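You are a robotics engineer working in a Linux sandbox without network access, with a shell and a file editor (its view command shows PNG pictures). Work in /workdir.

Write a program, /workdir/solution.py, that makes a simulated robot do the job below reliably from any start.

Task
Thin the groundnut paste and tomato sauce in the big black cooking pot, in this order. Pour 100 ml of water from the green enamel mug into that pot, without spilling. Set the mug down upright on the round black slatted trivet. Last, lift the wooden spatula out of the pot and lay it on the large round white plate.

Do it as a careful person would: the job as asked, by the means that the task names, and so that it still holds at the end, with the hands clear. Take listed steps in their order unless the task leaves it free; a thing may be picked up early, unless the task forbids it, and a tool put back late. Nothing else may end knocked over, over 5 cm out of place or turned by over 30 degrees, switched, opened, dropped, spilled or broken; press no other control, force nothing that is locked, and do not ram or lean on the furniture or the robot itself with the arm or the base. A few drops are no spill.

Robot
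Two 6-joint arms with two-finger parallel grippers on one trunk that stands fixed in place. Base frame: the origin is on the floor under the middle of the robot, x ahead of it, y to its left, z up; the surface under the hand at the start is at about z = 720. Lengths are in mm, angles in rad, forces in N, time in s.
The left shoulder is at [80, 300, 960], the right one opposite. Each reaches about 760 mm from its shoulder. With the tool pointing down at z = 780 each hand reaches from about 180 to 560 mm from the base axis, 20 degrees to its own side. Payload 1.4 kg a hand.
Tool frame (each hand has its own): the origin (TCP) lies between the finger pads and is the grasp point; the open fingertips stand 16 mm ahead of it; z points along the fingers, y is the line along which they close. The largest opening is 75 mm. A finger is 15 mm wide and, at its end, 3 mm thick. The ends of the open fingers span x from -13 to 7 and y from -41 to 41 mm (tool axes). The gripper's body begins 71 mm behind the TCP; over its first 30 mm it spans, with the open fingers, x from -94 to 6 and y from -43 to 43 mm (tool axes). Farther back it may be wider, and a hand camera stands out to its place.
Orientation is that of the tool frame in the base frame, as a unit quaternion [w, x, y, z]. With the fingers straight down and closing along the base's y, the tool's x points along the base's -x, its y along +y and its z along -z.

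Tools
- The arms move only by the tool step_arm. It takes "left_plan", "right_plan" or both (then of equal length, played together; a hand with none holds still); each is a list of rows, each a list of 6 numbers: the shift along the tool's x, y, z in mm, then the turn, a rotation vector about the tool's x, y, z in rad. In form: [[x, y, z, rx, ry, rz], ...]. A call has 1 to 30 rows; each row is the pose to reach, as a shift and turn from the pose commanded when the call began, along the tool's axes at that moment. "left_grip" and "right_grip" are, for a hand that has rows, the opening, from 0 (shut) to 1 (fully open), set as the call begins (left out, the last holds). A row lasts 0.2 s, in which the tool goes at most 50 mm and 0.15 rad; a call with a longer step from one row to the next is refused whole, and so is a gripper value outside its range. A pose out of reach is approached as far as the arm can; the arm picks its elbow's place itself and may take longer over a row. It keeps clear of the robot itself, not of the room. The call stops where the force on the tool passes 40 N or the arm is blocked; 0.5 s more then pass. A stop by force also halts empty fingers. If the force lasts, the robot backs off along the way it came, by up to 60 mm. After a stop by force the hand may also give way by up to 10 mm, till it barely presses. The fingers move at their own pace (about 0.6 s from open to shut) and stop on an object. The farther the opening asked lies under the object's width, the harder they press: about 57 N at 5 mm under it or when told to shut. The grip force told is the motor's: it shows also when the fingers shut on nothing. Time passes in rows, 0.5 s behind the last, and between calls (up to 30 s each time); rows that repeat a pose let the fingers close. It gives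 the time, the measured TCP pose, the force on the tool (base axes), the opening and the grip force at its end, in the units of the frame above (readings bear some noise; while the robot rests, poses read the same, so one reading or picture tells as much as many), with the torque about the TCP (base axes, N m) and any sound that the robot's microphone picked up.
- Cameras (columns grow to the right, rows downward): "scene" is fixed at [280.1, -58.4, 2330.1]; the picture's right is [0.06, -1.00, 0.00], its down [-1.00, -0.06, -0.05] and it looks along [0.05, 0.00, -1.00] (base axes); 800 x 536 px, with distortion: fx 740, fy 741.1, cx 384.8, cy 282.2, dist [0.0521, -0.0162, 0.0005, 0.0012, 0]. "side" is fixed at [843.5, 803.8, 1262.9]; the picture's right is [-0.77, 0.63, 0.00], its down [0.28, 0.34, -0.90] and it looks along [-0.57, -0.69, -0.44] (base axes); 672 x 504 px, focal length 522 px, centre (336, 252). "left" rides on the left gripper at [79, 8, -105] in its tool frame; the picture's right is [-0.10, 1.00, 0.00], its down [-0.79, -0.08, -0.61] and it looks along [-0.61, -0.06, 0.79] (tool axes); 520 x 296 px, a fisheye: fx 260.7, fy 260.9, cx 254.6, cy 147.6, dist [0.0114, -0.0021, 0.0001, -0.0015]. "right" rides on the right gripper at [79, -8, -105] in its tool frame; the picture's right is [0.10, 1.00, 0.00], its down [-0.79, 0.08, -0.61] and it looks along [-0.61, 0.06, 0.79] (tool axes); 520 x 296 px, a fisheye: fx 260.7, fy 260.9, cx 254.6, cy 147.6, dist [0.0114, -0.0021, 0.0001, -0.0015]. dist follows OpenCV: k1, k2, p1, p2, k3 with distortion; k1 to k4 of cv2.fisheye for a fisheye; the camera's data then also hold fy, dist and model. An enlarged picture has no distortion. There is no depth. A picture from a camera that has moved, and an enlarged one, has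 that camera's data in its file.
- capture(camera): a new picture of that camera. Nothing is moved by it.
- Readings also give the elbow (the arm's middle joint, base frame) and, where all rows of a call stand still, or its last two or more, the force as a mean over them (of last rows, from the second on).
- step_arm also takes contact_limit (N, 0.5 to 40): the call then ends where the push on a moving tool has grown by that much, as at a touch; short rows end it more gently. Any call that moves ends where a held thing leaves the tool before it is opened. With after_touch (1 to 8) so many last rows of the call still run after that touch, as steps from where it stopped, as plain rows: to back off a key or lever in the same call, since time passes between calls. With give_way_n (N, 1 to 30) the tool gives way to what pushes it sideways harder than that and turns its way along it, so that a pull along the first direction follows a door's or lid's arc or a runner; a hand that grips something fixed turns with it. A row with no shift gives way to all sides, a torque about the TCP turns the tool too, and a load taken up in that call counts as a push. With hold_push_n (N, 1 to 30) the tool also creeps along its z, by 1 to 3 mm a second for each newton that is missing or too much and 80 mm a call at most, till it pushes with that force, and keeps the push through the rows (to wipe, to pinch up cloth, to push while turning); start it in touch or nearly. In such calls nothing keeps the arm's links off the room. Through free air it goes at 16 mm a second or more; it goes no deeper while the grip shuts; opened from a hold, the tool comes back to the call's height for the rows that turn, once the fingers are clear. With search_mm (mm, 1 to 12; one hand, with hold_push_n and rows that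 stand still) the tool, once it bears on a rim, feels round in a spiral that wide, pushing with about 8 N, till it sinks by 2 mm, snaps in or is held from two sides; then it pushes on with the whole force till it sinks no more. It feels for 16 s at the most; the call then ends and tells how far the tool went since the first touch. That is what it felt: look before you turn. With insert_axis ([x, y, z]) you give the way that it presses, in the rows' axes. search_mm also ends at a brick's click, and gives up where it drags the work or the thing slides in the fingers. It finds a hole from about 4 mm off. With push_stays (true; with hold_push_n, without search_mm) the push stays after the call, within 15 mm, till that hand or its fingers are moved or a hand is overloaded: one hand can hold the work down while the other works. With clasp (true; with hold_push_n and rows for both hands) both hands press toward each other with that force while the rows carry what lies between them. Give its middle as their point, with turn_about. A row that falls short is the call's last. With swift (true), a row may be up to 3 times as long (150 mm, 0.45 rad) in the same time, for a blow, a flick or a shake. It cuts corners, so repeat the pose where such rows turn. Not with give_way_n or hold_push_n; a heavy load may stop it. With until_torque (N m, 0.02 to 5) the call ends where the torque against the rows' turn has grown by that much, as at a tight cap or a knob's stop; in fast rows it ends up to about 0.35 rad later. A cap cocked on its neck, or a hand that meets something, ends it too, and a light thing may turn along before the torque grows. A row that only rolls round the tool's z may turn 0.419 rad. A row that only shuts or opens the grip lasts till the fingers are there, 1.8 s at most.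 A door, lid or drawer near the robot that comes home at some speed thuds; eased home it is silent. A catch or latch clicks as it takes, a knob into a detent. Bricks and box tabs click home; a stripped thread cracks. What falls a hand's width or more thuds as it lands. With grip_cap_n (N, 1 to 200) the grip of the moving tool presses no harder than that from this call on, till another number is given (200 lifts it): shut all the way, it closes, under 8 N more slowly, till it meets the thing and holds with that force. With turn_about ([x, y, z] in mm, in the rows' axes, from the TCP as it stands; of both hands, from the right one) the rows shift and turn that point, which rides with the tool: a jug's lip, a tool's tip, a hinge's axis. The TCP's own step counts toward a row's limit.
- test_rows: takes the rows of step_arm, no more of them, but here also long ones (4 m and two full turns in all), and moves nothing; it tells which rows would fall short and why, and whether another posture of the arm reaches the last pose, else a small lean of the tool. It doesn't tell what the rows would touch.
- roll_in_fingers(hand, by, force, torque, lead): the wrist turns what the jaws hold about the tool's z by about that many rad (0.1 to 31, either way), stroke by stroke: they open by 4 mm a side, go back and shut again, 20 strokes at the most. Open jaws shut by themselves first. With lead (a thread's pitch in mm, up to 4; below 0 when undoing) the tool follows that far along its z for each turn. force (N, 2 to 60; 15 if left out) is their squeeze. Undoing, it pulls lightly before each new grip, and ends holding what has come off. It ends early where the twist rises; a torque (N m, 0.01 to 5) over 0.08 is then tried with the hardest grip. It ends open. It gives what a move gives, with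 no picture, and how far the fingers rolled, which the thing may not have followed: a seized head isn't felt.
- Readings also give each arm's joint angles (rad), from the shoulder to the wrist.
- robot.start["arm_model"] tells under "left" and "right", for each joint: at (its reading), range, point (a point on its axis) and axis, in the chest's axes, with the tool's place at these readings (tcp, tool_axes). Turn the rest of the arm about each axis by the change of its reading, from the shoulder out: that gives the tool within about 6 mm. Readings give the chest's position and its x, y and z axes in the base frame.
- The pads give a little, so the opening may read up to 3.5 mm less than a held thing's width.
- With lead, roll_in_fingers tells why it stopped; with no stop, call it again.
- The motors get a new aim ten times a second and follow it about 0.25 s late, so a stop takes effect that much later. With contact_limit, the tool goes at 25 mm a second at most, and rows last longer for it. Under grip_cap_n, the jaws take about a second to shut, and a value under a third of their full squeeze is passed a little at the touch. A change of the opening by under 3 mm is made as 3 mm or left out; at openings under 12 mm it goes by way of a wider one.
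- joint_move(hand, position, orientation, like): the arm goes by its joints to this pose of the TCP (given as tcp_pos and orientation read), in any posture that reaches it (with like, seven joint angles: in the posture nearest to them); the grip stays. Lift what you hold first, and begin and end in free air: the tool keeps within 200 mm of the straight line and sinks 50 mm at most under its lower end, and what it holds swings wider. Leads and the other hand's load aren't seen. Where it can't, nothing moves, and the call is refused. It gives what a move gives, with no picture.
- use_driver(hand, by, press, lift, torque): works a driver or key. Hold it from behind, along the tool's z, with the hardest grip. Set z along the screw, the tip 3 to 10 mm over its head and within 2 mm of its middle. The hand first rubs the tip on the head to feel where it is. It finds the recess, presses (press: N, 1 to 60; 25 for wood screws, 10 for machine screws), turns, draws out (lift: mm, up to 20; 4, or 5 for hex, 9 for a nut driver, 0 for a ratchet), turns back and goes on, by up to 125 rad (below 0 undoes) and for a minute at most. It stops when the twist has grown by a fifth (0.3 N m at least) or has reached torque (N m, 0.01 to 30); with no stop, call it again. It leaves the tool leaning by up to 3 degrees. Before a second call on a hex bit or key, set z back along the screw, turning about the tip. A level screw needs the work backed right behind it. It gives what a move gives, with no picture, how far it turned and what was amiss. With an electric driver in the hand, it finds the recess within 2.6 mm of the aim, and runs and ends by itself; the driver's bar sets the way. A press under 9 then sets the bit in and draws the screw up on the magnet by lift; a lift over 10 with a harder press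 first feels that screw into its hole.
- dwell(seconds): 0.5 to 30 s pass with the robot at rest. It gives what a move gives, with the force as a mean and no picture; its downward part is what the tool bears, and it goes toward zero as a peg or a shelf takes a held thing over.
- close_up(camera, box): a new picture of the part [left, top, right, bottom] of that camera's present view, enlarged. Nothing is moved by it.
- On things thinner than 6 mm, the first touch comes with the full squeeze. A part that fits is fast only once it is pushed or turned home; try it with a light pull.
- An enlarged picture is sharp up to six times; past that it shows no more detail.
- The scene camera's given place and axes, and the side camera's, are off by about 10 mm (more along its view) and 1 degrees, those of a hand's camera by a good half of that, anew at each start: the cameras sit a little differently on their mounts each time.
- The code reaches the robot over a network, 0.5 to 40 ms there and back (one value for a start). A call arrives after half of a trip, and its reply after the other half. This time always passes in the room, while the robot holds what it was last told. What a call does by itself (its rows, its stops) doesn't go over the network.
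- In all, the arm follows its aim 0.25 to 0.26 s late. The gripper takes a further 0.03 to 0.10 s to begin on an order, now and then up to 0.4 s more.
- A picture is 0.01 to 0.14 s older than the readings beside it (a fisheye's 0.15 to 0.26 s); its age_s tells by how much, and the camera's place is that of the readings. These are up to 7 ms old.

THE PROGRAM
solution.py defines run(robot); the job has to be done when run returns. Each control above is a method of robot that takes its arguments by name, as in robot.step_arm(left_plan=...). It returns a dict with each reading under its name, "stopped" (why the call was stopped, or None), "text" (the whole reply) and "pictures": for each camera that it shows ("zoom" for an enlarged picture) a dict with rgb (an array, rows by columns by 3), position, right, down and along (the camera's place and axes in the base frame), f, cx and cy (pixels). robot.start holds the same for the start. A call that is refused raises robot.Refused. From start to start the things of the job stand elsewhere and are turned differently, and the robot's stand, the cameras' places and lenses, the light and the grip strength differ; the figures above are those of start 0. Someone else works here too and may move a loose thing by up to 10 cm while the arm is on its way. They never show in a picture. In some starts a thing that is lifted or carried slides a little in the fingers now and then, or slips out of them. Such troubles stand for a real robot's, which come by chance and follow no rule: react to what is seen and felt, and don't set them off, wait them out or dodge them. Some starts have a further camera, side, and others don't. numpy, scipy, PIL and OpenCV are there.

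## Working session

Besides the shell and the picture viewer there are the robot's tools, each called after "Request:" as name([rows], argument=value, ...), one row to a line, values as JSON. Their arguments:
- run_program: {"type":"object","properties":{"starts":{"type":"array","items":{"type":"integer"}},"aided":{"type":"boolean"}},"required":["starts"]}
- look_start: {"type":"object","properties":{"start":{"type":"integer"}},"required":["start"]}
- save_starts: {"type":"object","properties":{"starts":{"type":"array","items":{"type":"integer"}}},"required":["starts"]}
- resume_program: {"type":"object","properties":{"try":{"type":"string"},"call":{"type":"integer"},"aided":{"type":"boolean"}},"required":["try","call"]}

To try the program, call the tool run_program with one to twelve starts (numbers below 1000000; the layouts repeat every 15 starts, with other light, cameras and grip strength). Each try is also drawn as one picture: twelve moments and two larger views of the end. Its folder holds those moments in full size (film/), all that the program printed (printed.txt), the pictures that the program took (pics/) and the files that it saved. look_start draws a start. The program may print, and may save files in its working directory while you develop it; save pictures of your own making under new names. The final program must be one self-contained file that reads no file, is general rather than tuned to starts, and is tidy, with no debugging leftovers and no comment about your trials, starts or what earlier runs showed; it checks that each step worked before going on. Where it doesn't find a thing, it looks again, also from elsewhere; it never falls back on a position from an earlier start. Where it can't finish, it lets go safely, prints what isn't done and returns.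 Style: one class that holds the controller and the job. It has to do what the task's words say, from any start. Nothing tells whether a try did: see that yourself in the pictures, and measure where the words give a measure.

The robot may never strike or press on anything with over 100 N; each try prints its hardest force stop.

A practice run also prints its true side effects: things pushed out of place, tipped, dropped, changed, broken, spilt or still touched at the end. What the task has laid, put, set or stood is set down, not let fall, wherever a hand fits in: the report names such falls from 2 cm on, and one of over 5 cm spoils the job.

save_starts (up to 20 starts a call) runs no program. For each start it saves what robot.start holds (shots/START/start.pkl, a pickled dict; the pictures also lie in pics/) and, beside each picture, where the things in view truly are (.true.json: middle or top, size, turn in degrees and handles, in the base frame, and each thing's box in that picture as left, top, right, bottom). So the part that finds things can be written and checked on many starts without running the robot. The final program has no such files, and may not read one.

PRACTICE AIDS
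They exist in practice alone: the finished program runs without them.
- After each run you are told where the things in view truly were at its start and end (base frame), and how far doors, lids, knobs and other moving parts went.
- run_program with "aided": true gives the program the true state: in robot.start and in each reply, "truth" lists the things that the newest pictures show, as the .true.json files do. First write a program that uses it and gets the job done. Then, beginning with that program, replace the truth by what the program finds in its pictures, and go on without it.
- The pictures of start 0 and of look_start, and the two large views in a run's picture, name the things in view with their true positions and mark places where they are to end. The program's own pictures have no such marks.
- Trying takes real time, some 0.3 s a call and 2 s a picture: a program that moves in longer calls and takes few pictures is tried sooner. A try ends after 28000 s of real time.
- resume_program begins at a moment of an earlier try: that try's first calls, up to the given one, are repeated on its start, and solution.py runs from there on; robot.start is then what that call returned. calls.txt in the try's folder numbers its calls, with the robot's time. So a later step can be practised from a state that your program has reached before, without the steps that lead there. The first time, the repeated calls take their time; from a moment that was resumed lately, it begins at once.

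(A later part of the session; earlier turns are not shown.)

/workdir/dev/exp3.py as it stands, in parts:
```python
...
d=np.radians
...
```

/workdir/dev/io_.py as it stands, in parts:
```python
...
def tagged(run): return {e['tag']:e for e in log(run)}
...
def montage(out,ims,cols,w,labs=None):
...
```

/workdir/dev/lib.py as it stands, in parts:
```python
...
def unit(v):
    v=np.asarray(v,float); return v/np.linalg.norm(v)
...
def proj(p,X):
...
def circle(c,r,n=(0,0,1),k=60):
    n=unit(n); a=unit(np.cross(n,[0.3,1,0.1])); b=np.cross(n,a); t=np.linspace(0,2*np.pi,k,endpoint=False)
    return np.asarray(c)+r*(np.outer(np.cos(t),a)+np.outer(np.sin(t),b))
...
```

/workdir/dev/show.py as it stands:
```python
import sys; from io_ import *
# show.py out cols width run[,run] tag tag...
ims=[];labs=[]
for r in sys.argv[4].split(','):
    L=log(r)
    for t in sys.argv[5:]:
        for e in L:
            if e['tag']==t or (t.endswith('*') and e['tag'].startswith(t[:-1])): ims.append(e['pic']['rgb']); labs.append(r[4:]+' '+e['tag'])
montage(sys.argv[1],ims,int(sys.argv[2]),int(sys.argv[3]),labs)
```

View /workdir/view/a.png

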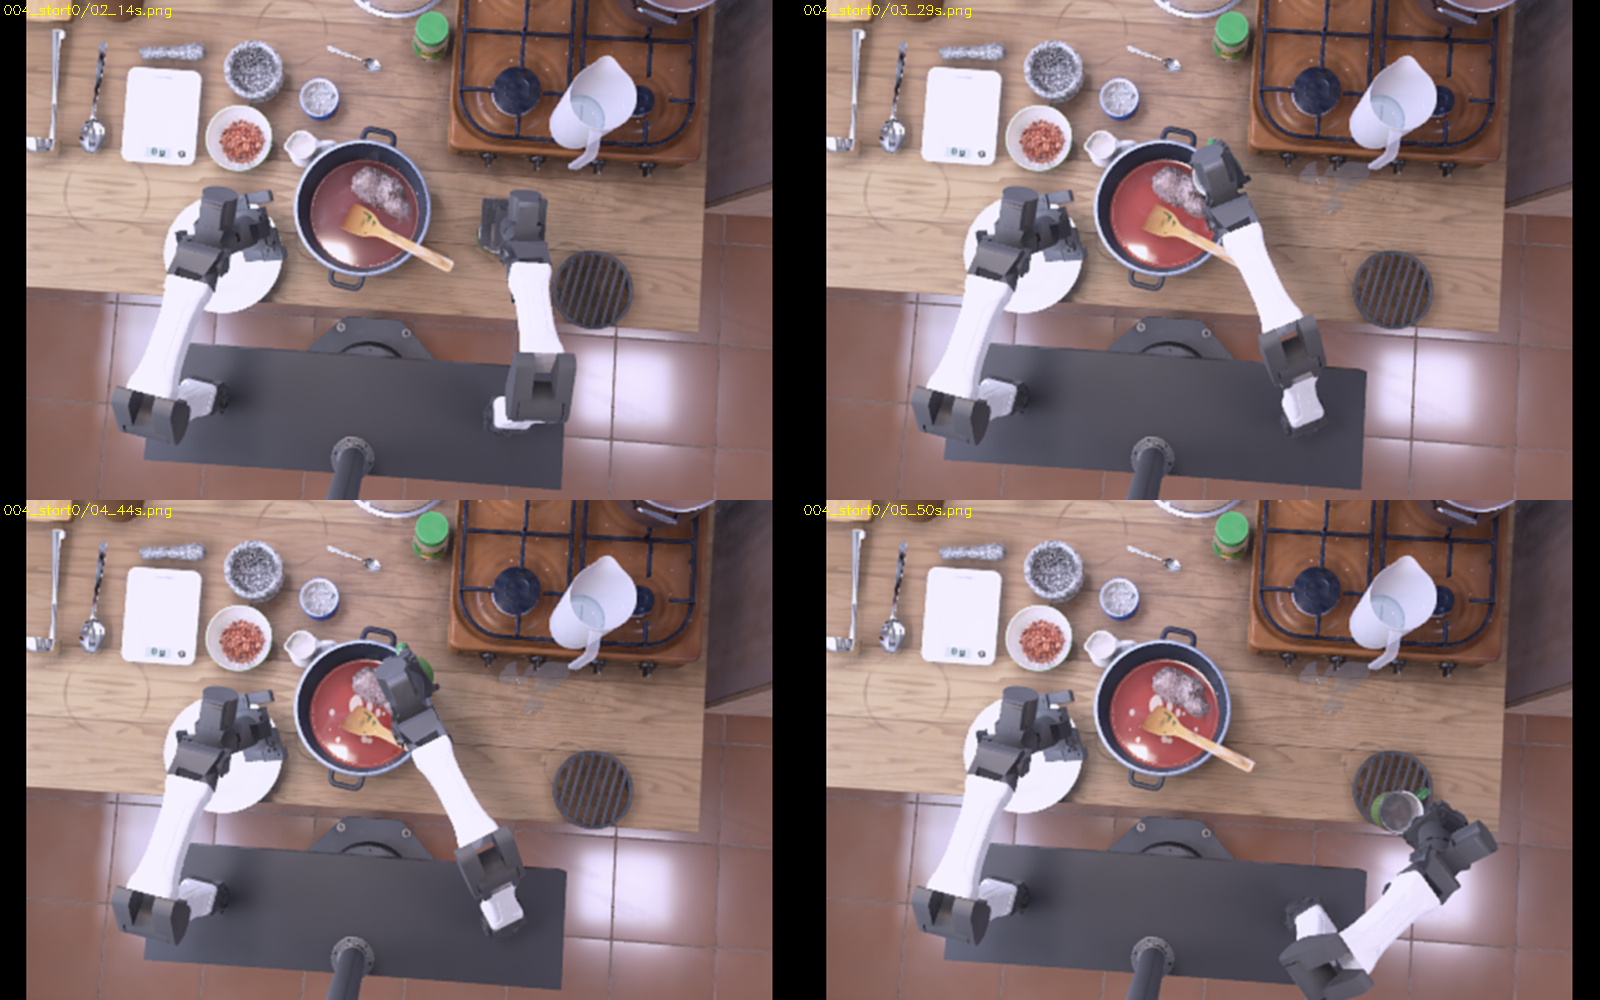

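```bash
cd /workdir/dev; python3 show.py a.png 2 780 004_start0 pre at shut lift; cut -c1-250 ../runs/004_start0/calls.txt | sed -n 20,27p
```

```text
20 18.2 s capture
21 20.3 s step_arm
22 20.3 s capture
23 22.7 s step_arm
24 22.7 s capture
25 29.2 s step_arm
26 30.3 s step_arm
27 32.0 s step_arm
```

View /workdir/view/a.png

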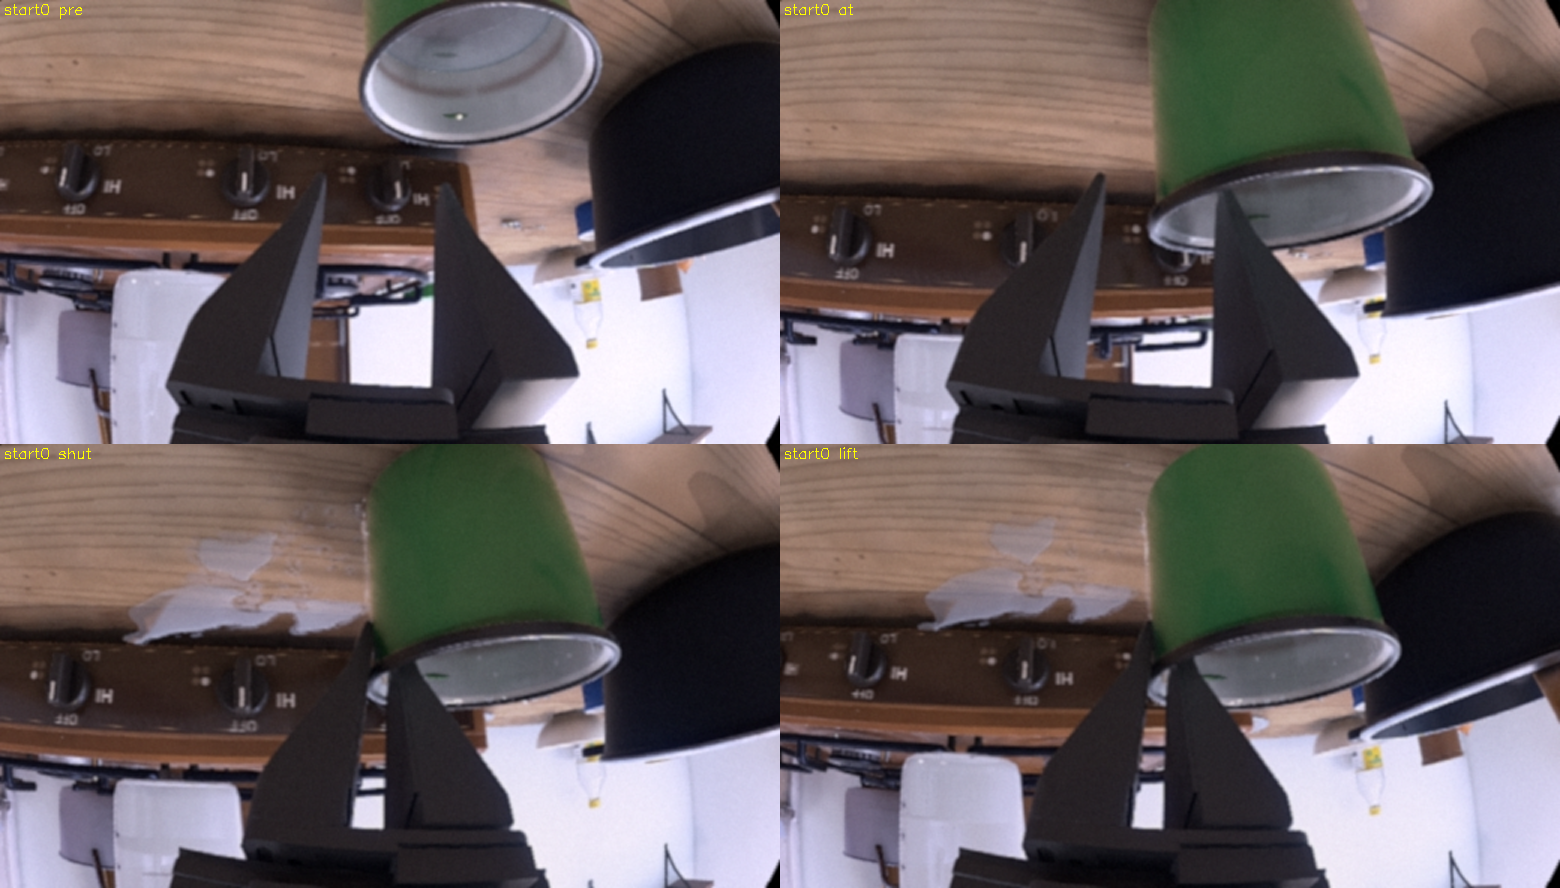

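```bash
cd /workdir/dev; python3 -c "
from lib import *; from io_ import *
a=tagged('004_start0'); b=tagged('004_start11')
montage('a.png',[a['look_z']['pic']['rgb'][40:380,80:450],b['look_z']['pic']['rgb'][20:400,60:460],a['pour58_z']['pic']['rgb'][30:360,120:480],a['after_z']['pic']['rgb'][180:480,70:410]],2,800)
for k in ('look_z','pour58_z','after_z','pre_z'): print(k,{x:y for x,y in a[k]['pic'].items() if x!='rgb'})"
```

```text
look_z {'position': array([ 327.4, -303.3,  938.4]), 'right': array([-0.13,  0.99, -0.04]), 'down': array([0.45, 0.1 , 0.89]), 'along': array([ 0.88,  0.1 , -0.46]), 'f': 643.9, 'cx': 206.3, 'cy': 515.2, 'age_s': 0.216}
pour58_z {'position': array([ 377.8,  318.4, 1043.3]), 'right': array([0.94, 0.23, 0.25]), 'down': array([-0.14, -0.39,  0.91]), 'along': array([ 0.31, -0.89, -0.33]), 'f': 1239.6, 'cx': 229.9, 'cy': 192.4, 'age_s': 0.215}
after_z {'position': array([ 221.6, -454.7,  959.2]), 'right': array([ 0.52,  0.85, -0.03]), 'down': array([ 0.47, -0.26,  0.85]), 'along': array([ 0.71, -0.46, -0.53]), 'f': 625.0, 'cx': 208.9, 'cy': 492.4, 'age_s': 0.229}
pre_z {'position': array([ 351.7, -359.4,  877.9]), 'right': array([-0.31,  0.95,  0.1 ]), 'down': array([ 0.3 , -0.  ,  0.95]), 'along': array([ 0.9 ,  0.32, -0.28]), 'f': 488.6, 'cx': 109.4, 'cy': 466.2, 'age_s': 0.209}
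```

View /workdir/view/a.png

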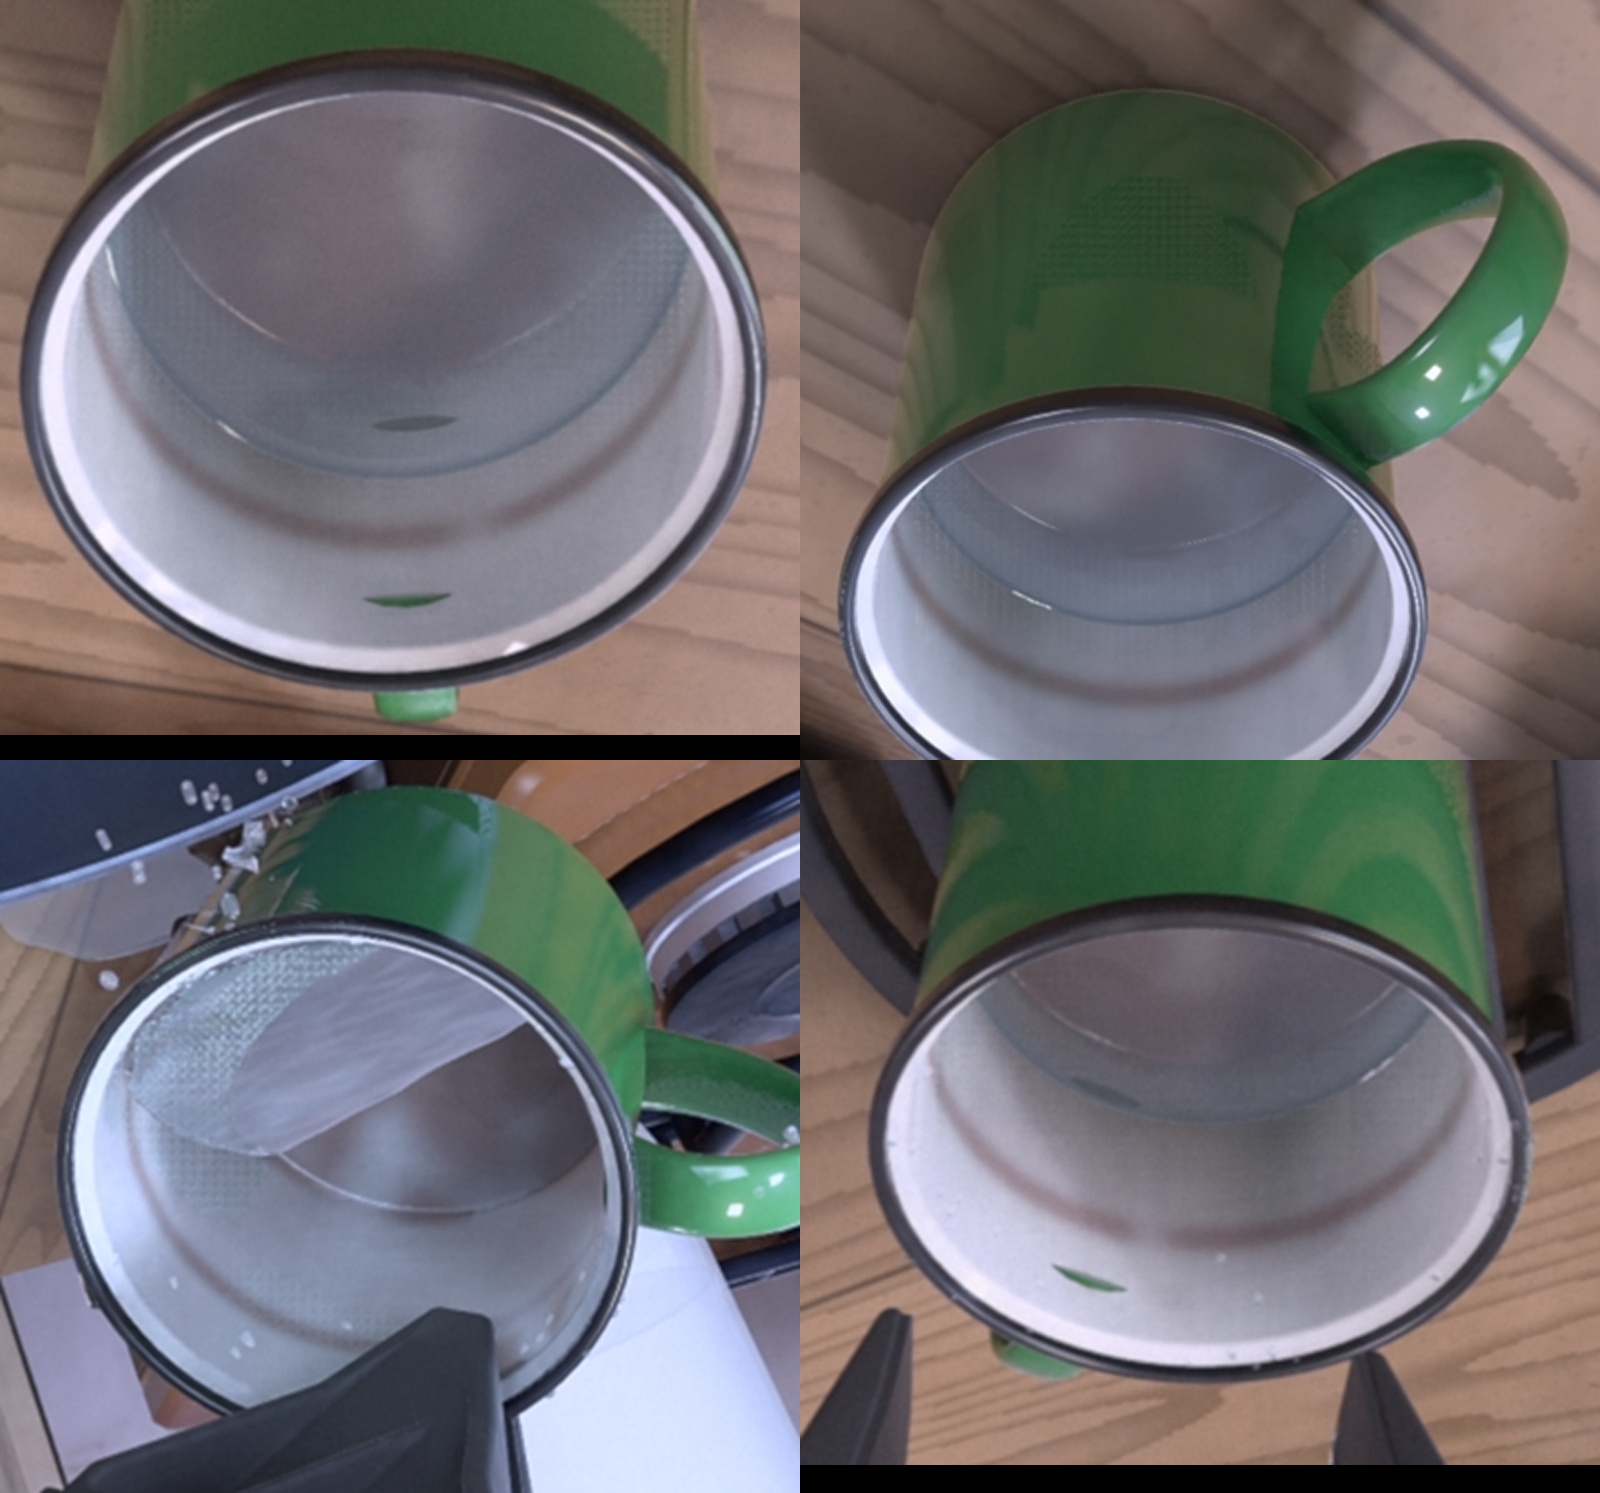

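```bash
cd /workdir/dev; cat > vis.py <<'E'
from lib import *
from scipy.optimize import least_squares
UP=np.array([0,0,1.])
def basis(n):
    n=unit(n); a=unit(np.array([1.,0,0])-n[0]*n) if abs(n[0])<.95 else unit(np.cross([0,1,0],n)); return a,np.cross(n,a)
def loggrey(pic):
    if 'log' not in pic: pic['log']=np.log(pic['rgb'].astype(np.float32).mean(2)+12)
    return pic['log']
def sample(img,uv,fill=np.nan):
    sh=uv.shape[:-1]; m=uv.reshape(-1,sh[-1],2).astype(np.float32)
    o=cv2.remap(img,m,None,cv2.INTER_LINEAR,borderMode=cv2.BORDER_CONSTANT,borderValue=(fill,)*4)
    return o.reshape(sh+img.shape[2:])
def P(pic,X):
    X=np.asarray(X,float); return proj(pic,X.reshape(-1,3)).reshape(X.shape[:-1]+(2,))
def flatten(pic,img,c,n,half,px):
    a,b=basis(n); g=np.arange(-half,half+px/2,px)
    X=c+g[None,:,None]*a+g[:,None,None]*b
    return sample(img,P(pic,X)),X
def search_ring(pic,c,normals,reach,edges,px,scales=(1,),blur=1.0,soft=0.04):
    best=(-9,None,None)
    R=max(e[0] for e in edges)
    for n in normals:
        flat,X=flatten(pic,loggrey(pic),c,n,reach+R*max(scales)+4*px,px)
        flat=cv2.GaussianBlur(flat,(0,0),blur)
        gy,gx=np.nan_to_num(np.gradient(flat)); m=np.hypot(gx,gy)+soft; gx,gy=gx/m,gy/m
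        for s in scales:
            k=int(R*s/px)+3; y,x=np.mgrid[-k:k+1,-k:k+1]; r=np.hypot(x,y)+1e-6
            w=sum(sg*(lambda t:t/t.sum())(np.exp(-.5*((r-e*s/px)/.7)**2)) for e,sg in edges)/sum(abs(e[1]) for e in edges)
            sc=cv2.filter2D(gx,-1,w*x/r,borderType=0)+cv2.filter2D(gy,-1,w*y/r,borderType=0)
            sc[np.linalg.norm(X-c,axis=2)>reach]=-9
            i=np.unravel_index(sc.argmax(),sc.shape)
            if sc[i]>best[0]: best=(float(sc[i]),pic['position']+(X[i]-pic['position'])/s,unit(n))
    return best
def leans(n,deg):
    a,b=basis(n); t=np.radians(deg); return [unit(n+i*t*a+j*t*b) for i in(0,-1,1) for j in(0,-1,1)]
def torus(eye,c,n,R,tube,k=90):
    a,b=basis(n); t=np.linspace(0,2*np.pi,k,endpoint=False)
    out=np.outer(np.cos(t),a)+np.outer(np.sin(t),b); mid=c+R*out
    side=np.cross(np.cross(n,out),eye-mid); side/=np.linalg.norm(side,axis=1,keepdims=True)
    side*=np.sign((eye-c)@n)
    return np.r_[mid-tube*side,mid+tube*side],np.r_[-side,side]
def edge_offsets(pic,pts,dirs,reach,floor=0.05):
    """offset (px) of the strongest brightening along dirs"""
    uv=P(pic,pts); nv=P(pic,pts+.1*dirs)-uv; ppm=np.linalg.norm(nv,axis=1)*10; nv/=ppm[:,None]/10
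    k=max(2.5,reach*np.median(ppm)); s=np.arange(-k-1,k+1.01,.5)
    img=cv2.GaussianBlur(loggrey(pic),(0,0),.8)
    prof=sample(img,uv[:,None]+s[None,:,None]*nv[:,None])
    g=np.nan_to_num(prof[:,2:]-prof[:,:-2]); s=s[1:-1]
    i=np.clip((g*np.exp(-.5*(s/k)**2)).argmax(1),1,len(s)-2); j=np.arange(len(i))
    for _ in range(2): i=np.clip(i+(g[j,i+1]>g[j,i]).astype(int)-(g[j,i-1]>g[j,i]).astype(int),1,len(s)-2)
    l,m,r=g[j,i-1],g[j,i],g[j,i+1]
    off=s[i]+.5*np.clip(.5*(l-r)/np.minimum(l-2*m+r,-1e-6),-1,1)
    return uv+off[:,None]*nv,nv,m>floor,ppm
def fit_ring(pic,c,n,R,tube,sign=1,reaches=(3,2,1.2,.8),free=False,k=90):
    n=unit(n); eye=pic['position']
    for reach in reaches:
        pts,dirs=torus(eye,c,n,R,tube,k); tgt,nv,ok,ppm=edge_offsets(pic,pts,sign*dirs,reach)
        a,b=basis(n)
        def res(x):
            p,_=torus(eye,c+x[:3],unit(n+x[3]/R*a+x[4]/R*b),R,tube+(x[5] if free else 0),k)
            return np.r_[(((P(pic,p)-tgt)*nv).sum(1)/ppm)[ok],x*0.003]
        o=least_squares(res,np.zeros(6),loss='cauchy',f_scale=reach/5); x=o.x
        c=c+x[:3]; n=unit(n+x[3]/R*a+x[4]/R*b); tube+=x[5] if free else 0
    r=np.full(len(ok),np.nan); r[ok]=o.fun[:-6]
    return c,n,tube,r
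def draw(pic,curves,scale=1):
    im=cv2.resize(pic['rgb'],None,fx=scale,fy=scale,interpolation=cv2.INTER_CUBIC) if scale!=1 else pic['rgb'].copy()
    for c,col in curves:
        for u,v in (P(pic,c)+.5)*scale-.5:
            if abs(u)<1e4 and abs(v)<1e4: cv2.circle(im,(int(u*16),int(v*16)),12,col,-1,cv2.LINE_AA,4)
    return im
def tiltof(n,up=UP): return np.degrees(np.arccos(np.clip(unit(n)@up,-1,1)))
E
cat > t_ring.py <<'E'
from vis import *; from io_ import *; import time
ims=[];U=[]
for r in ('004_start0','004_start11'):
  a=tagged(r)
  for k in ('sc_mug','look_z','pre_z','after_z'):
    e=a[k]; p=e['pic']; m=tr(e,'enamel mug')
    if not m or (k=='after_z' and r!='004_start0'): continue
    c0=np.array(m['centre'])+[0,0,38.3]; t=time.time()
    sc,c,n=search_ring(p,c0,leans(UP,5) if k!='sc_mug' else [UP],45,[(39.6,-1),(43,.6)],1.,scales=np.arange(.88,1.13,.03) if k!='sc_mug' else (1,))
    t1=time.time()
    c,n,tube,res=fit_ring(p,c,n,41.3,1.7,free=True)
    print(r,k,round(sc,2),c-c0,np.degrees(n[:2]),round(tube,2),'inl',np.mean(abs(res)<.3).round(2),'rms',np.nanmedian(abs(res)).round(3),round(t1-t,2),round(time.time()-t1,2))
    print('    ',res[:90:5],'\n    ',res[90::5])
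    ims.append(draw(p,[(torus(p['position'],c,n,41.3,tube)[0],(255,0,0))],2))
    if k in('look_z','after_z'):
        A,B=basis(n); d=c-p['position']; a0=np.arctan2(d@B,d@A); ph=a0+np.radians(np.arange(-100,100,.5)); dep=np.arange(-3,85,.2)
        for rr in (36,37.5,39):
            X=c+rr*(np.cos(ph)[None,:,None]*A+np.sin(ph)[None,:,None]*B)-dep[:,None,None]*n
            U.append(sample(p['rgb'],P(p,X),0))
montage('a.png',ims,4,400); montage('b.png',U,3,400)
E
python3 t_ring.py
```

```text
004_start0 sc_mug 0.18 [-24.33 -17.81  37.84] [-12.45  -6.11] 1.15 inl 0.43 rms 0.245 0.02 0.09
     [ 1.32 -1.08   nan   nan   nan   nan   nan  0.77  0.09 -0.18  0.02  0.18  0.11 -0.06 -0.34 -0.49 -0.13  0.64] 
     [  nan   nan  0.76 -0.02  0.04  0.84 -0.57  0.53 -0.07  0.1   0.11   nan   nan -0.47 -0.05  0.06 -0.08 -0.89]
004_start0 look_z 0.73 [-21.56  -2.68   4.33] [ 0.74 -1.37] 1.28 inl 0.83 rms 0.089 0.45 0.05
     [ 0.01  0.07  0.1   0.04  0.01  0.04  0.1  -0.09 -0.24 -0.2  -0.12 -0.09  0.1   0.32  0.08 -0.09 -0.1   0.02] 
     [-0.05  0.18 -0.01  0.27  0.48  0.95  0.02 -0.04 -0.24 -0.36 -0.43  0.34  0.07  0.06  0.   -0.01 -0.04  1.14]
004_start0 pre_z 0.54 [-19.54  -7.81   2.93] [ 0.13 -2.58] 1.04 inl 0.75 rms 0.104 0.42 0.05
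     [ 0.08  0.11 -0.   -0.   -0.    0.1   0.03  0.19  0.12  0.39 -0.49 -0.11  0.15  0.25 -0.27  0.02  0.06  0.09] 
     [ 0.53  0.38 -0.01 -0.19 -0.    0.03  0.33  0.31 -0.21 -0.16 -0.01  0.03 -0.05 -0.11  0.11 -0.49  0.94  0.87]
004_start0 after_z 0.67 [-12.65  20.52   6.1 ] [-0.85 -1.07] 1.21 inl 0.7 rms 0.08 0.44 0.05
     [ 0.   -0.   -0.02  0.1  -0.13 -0.58  0.94  0.64  0.73  0.6  -0.44  0.    0.24  0.02 -0.04  0.01 -0.02 -0.02] 
     [-0.14 -0.23 -0.01  0.39  0.62  0.    0.01  0.02 -0.02 -0.08  0.66  0.34  0.08 -0.11 -0.2   1.22 -0.04  0.03]
004_start11 sc_mug 0.18 [ 4.97 -2.96 29.17] [ 0.64 -8.11] 1.31 inl 0.5 rms 0.15 0.01 0.07
     [ 0.07  0.71  1.31   nan   nan   nan   nan   nan  1.14  0.63 -0.02 -0.34 -0.17 -0.01  0.15  0.05 -0.02 -0.06] 
     [ 0.02 -0.42 -1.32  1.06  0.36 -0.1   0.28  1.21   nan -0.08 -0.66   nan   nan -0.13 -0.07 -0.02  0.14  0.2 ]
004_start11 look_z 0.64 [11.01 -1.5   8.04] [-1.3  -1.33] 1.12 inl 0.69 rms 0.107 0.45 0.08
     [ 0.02 -0.04 -0.05 -0.03  0.06  0.05  0.02 -0.12  0.21  0.13 -0.14  0.31  0.45 -0.37 -0.19  0.19  0.02  0.08] 
     [ 0.78  0.6  -0.15 -0.19  0.19  0.52  0.95 -0.12 -0.12  0.08  0.01 -0.02 -0.07 -0.1   0.05 -0.08  1.32  1.18]
004_start11 pre_z 0.59 [11.45 -5.97  6.51] [-1.55 -1.27] 1.12 inl 0.68 rms 0.093 0.44 0.04
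     [ 0.08  0.07 -0.02 -0.09  0.02  0.08 -0.04 -0.19  0.71  0.08 -0.54 -0.1   0.   -0.51 -0.39  0.44  0.03  0.1 ] 
     [ 0.61  0.55 -0.03  0.01 -0.08  0.15  0.57   nan -0.14 -0.03  0.03  0.01 -0.07 -0.18  0.12   nan  1.01  0.98]
```

View /workdir/view/b.png

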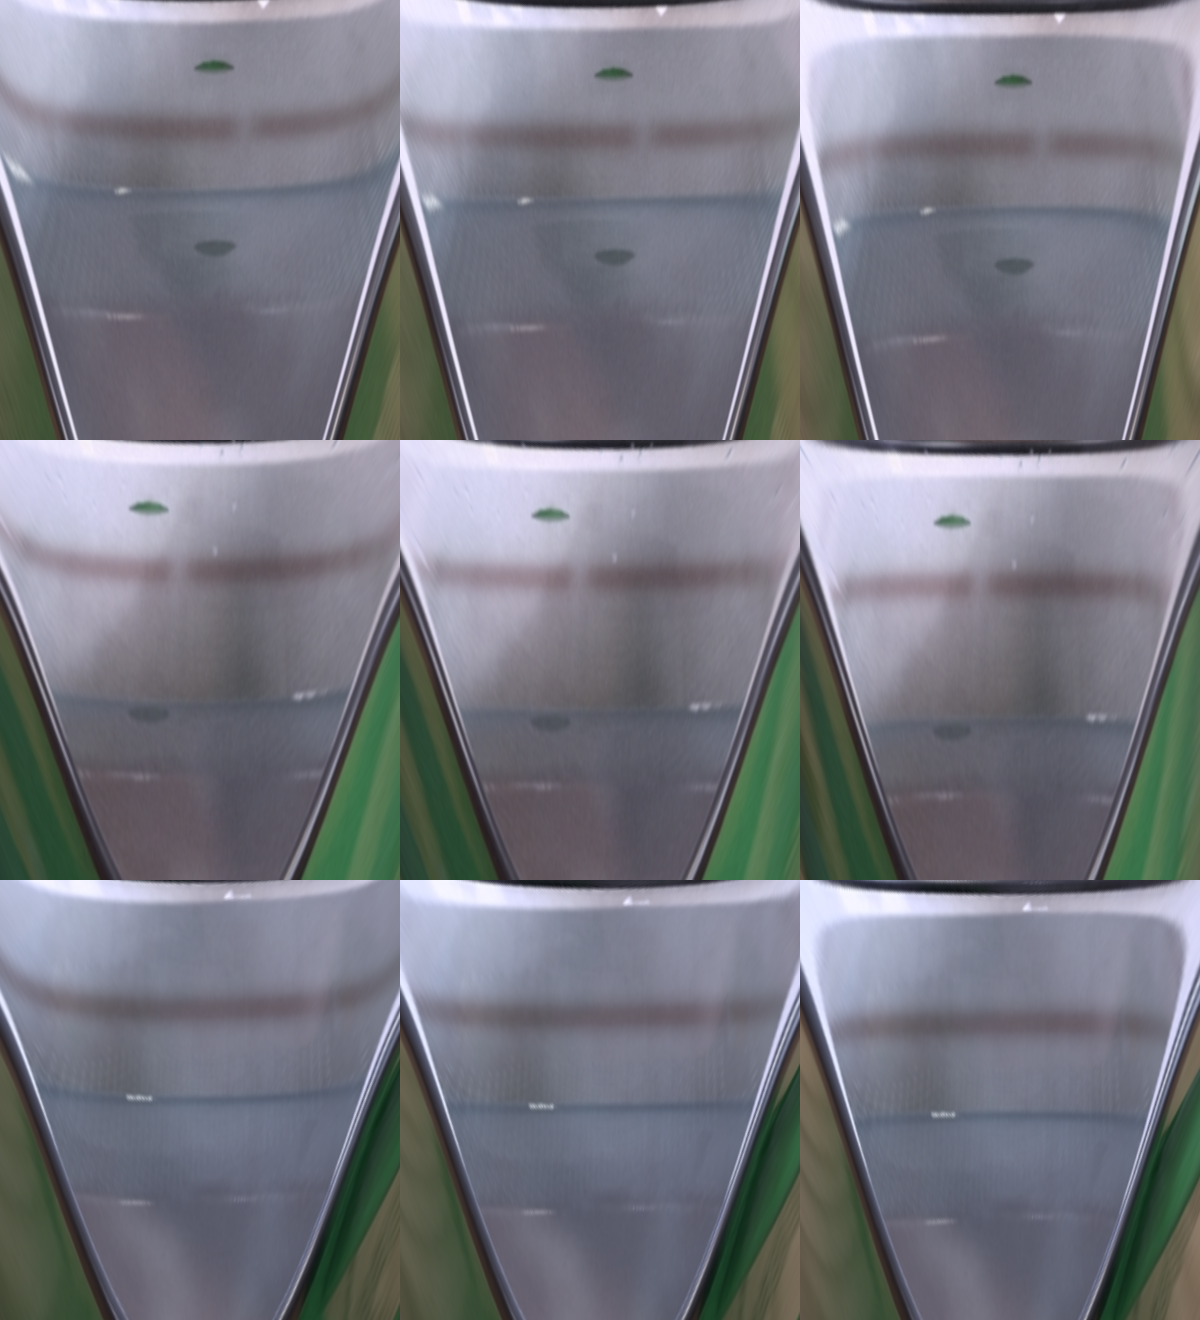

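```bash
cd /workdir; ls; ls dev runs runs/*; cat dev/lib.py
```

```text
dev
pics
runs
shots
solution.py
start0
view
dev:
exp2.py
exp3.py
io_.py
lib.py
mont.py
show.py
summ.py
t_ik.py
t_jug.py
t_obs.py
t_ring.py
vis.py

runs:
002_start2
003_start2
004_start0
004_start11

runs/002_start2:
calls.txt
film
film.png
pics
printed.txt
solution.py

runs/003_start2:
calls.txt
film
film.png
pics
printed.txt
solution.py

runs/004_start0:
calls.txt
film
film.png
log.pkl
pics
printed.txt
solution.py

runs/004_start11:
calls.txt
film
film.png
log.pkl
pics
printed.txt
solution.py
import numpy as np, cv2, pickle
from scipy.spatial.transform import Rotation as Rot
np.set_printoptions(precision=2,suppress=True,linewidth=170)
def unit(v):
    v=np.asarray(v,float); return v/np.linalg.norm(v)
def rot(axis,a): return Rot.from_rotvec(unit(axis)*a).as_matrix()
def pose(R,p):
    T=np.eye(4); T[:3,:3]=R; T[:3,3]=p; return T
DOWN=np.diag([-1.,1,-1])
def toolR(yaw,pitch):  # pitch forward from straight down
    return rot([0,0,1],yaw)@rot([0,1,0],-pitch)@DOWN
def proj(p,X):
    d=np.atleast_2d(X)-p['position']
    c=np.stack([d@p['right'],d@p['down'],d@p['along']],-1)
    fy=p.get('fy',p['f'])
    if p.get('model')=='fisheye':
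        r=np.hypot(c[:,0],c[:,1])+1e-9; th=np.arctan2(r,c[:,2]); k=p['dist']
        td=th*(1+k[0]*th**2+k[1]*th**4+k[2]*th**6+k[3]*th**8)
        x,y=td*c[:,0]/r,td*c[:,1]/r
    else:
        x,y=c[:,0]/c[:,2],c[:,1]/c[:,2]
        if p.get('model')=='radial':
            k1,k2,p1,p2,k3=p['dist']; r2=x*x+y*y; g=1+k1*r2+k2*r2**2+k3*r2**3
            x,y=x*g+2*p1*x*y+p2*(r2+2*x*x),y*g+p1*(r2+2*y*y)+2*p2*x*y
    return np.stack([p['cx']+p['f']*x,p['cy']+fy*y],-1)
def ik(hand,T):
    """returns yaw,q2,q4,q5,q6(rel),q7 and margin (rad; negative: unreachable)"""
    R,p=T[:3,:3],T[:3,3]
    base=np.array([60,300 if hand=='left' else -300,960.])
    W=p-166.2*R[:,2]-44.3*R[:,0]-base
    psi=np.arctan2(W[1],W[0]); f=np.array([np.cos(psi),np.sin(psi),0]); n=np.array([-f[1],f[0],0])
    z=R[:,2]; q6=np.arcsin(np.clip(z@n,-1,1))
    Th=np.arctan2(z@f,z[2])%(2*np.pi)
    d=np.sin(Th)*f+np.array([0,0,np.cos(Th)])
    a6=np.cross(n,d)
    q7=np.arctan2(np.cross(a6,R[:,0])@z,a6@R[:,0])
    P=W-74*d; r,h=P@f-20,P[2]; D=np.hypot(r,h)
    L1,L2=264.,252.2
    c=(D*D-L1*L1-L2*L2)/(2*L1*L2)
    e=np.arccos(np.clip(c,-1,1))
    q2=np.arctan2(r,h)-np.arctan2(L2*np.sin(e),L1+L2*np.cos(e))
    q4=e+0.2402; q5=Th-q2-q4
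    m=min((L1+L2-D)/100,1.536-abs(q5),1.536-abs(q6),2.059-abs(q7),3.054-q4,2.059-q2,q2+1.536)
    return np.array([psi,q2,q4,q5,q6,q7]),m
class Bot:
    def __init__(s,robot):
        s.r=robot; s.last=robot.start; s.cmd={h:s.meas(h) for h in('left','right')}
    def meas(s,h):
        q=s.last[h+'_orientation']
        return pose(Rot.from_quat([q[1],q[2],q[3],q[0]]).as_matrix(),s.last[h+'_tcp_pos'])
    def path(s,h,Ts,step=30,ang=0.12,hold=0,grip=None,**kw):
        poses=[];A=s.cmd[h]
        for B in Ts:
            rv=Rot.from_matrix(A[:3,:3].T@B[:3,:3]).as_rotvec(); d=B[:3,3]-A[:3,3]
            n=max(1,int(np.ceil(max(np.linalg.norm(d)/step,np.linalg.norm(rv)/ang))))
            poses+=[pose(A[:3,:3]@Rot.from_rotvec(rv*k/n).as_matrix(),A[:3,3]+d*k/n) for k in range(1,n+1)]
            A=B
        poses+=[A]*hold
        for i in range(0,len(poses),30):
            I=np.linalg.inv(s.cmd[h]); rows=[]
            for P in poses[i:i+30]:
                D=I@P; rows.append([float(x) for x in list(D[:3,3])+list(Rot.from_matrix(D[:3,:3]).as_rotvec())])
            a={h+'_plan':rows}
            if grip is not None: a[h+'_grip']=grip
            s.last=s.r.step_arm(**a,**kw); s.cmd[h]=poses[i:i+30][-1]
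            if s.last['stopped']:
                print('STOP',s.last['stopped']); s.cmd[h]=s.meas(h); return False
        return True
    def go(s,h,T,fix=0,**kw):
        ok=s.path(h,[T],**kw)
        for _ in range(fix):
            M=s.meas(h); C=s.cmd[h]
            s.path(h,[pose(T[:3,:3]@M[:3,:3].T@C[:3,:3],C[:3,3]+T[:3,3]-M[:3,3])],hold=1)
        return ok
    def err(s,h,T):
        M=s.meas(h); return M[:3,3]-T[:3,3], np.degrees(Rot.from_matrix(M[:3,:3]@T[:3,:3].T).as_rotvec())
    def say(s,h,tag=''):
        L=s.last; print(tag,'t',L['t'],'pos',L[h+'_tcp_pos'],'err',*s.err(h,s.cmd[h]),'F',L[h+'_wrist_force'],'open',L[h+'_opening'],L[h+'_grip_force'],'q',L[h+'_joint angles'],{k:v for k,v in L.items() if 'sound' in k or 'hear' in k})
    def cap(s,c):
        r=s.r.capture(camera=c); s.truth=r.get('truth'); return r['pictures'][c]
    def zoom(s,c,pic,pts,pad=5):
        uv=proj(pic,pts); H,W=pic['rgb'].shape[:2]
        lo=np.maximum(uv.min(0)-pad,0); hi=np.minimum(uv.max(0)+pad,[W,H])
        r=s.r.close_up(camera=c,box=[int(lo[0]),int(lo[1]),int(hi[0]),int(hi[1])]); s.truth=r.get('truth'); return r['pictures']['zoom']
    def thing(s,n):
        for t in s.truth or []:
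            if t['name']==n and 'centre' in t: return t
def circle(c,r,n=(0,0,1),k=60):
    n=unit(n); a=unit(np.cross(n,[0.3,1,0.1])); b=np.cross(n,a); t=np.linspace(0,2*np.pi,k,endpoint=False)
    return np.asarray(c)+r*(np.outer(np.cos(t),a)+np.outer(np.sin(t),b))
def rays(p,uv):
    uv=np.atleast_2d(np.asarray(uv,float)); x=(uv[:,0]-p['cx'])/p['f']; y=(uv[:,1]-p['cy'])/p.get('fy',p['f'])
    if p.get('model')=='fisheye':
        td=np.hypot(x,y)+1e-9; th=td.copy(); k=p['dist']
        for _ in range(6): th=td/(1+k[0]*th**2+k[1]*th**4+k[2]*th**6+k[3]*th**8)
        c=np.stack([np.sin(th)*x/td,np.sin(th)*y/td,np.cos(th)],-1)
    else:
        if p.get('model')=='radial':
            x,y=cv2.undistortPoints(np.stack([x,y],-1)[:,None],np.eye(3),np.asarray(p['dist'],float))[:,0].T
        c=np.stack([x,y,np.ones_like(x)],-1); c/=np.linalg.norm(c,axis=1,keepdims=True)
    return c@np.array([p['right'],p['down'],p['along']])
def onplane(p,uv,z):
    d=rays(p,uv); return p['position']+d*((z-p['position'][2])/d[:,2])[:,None]
```

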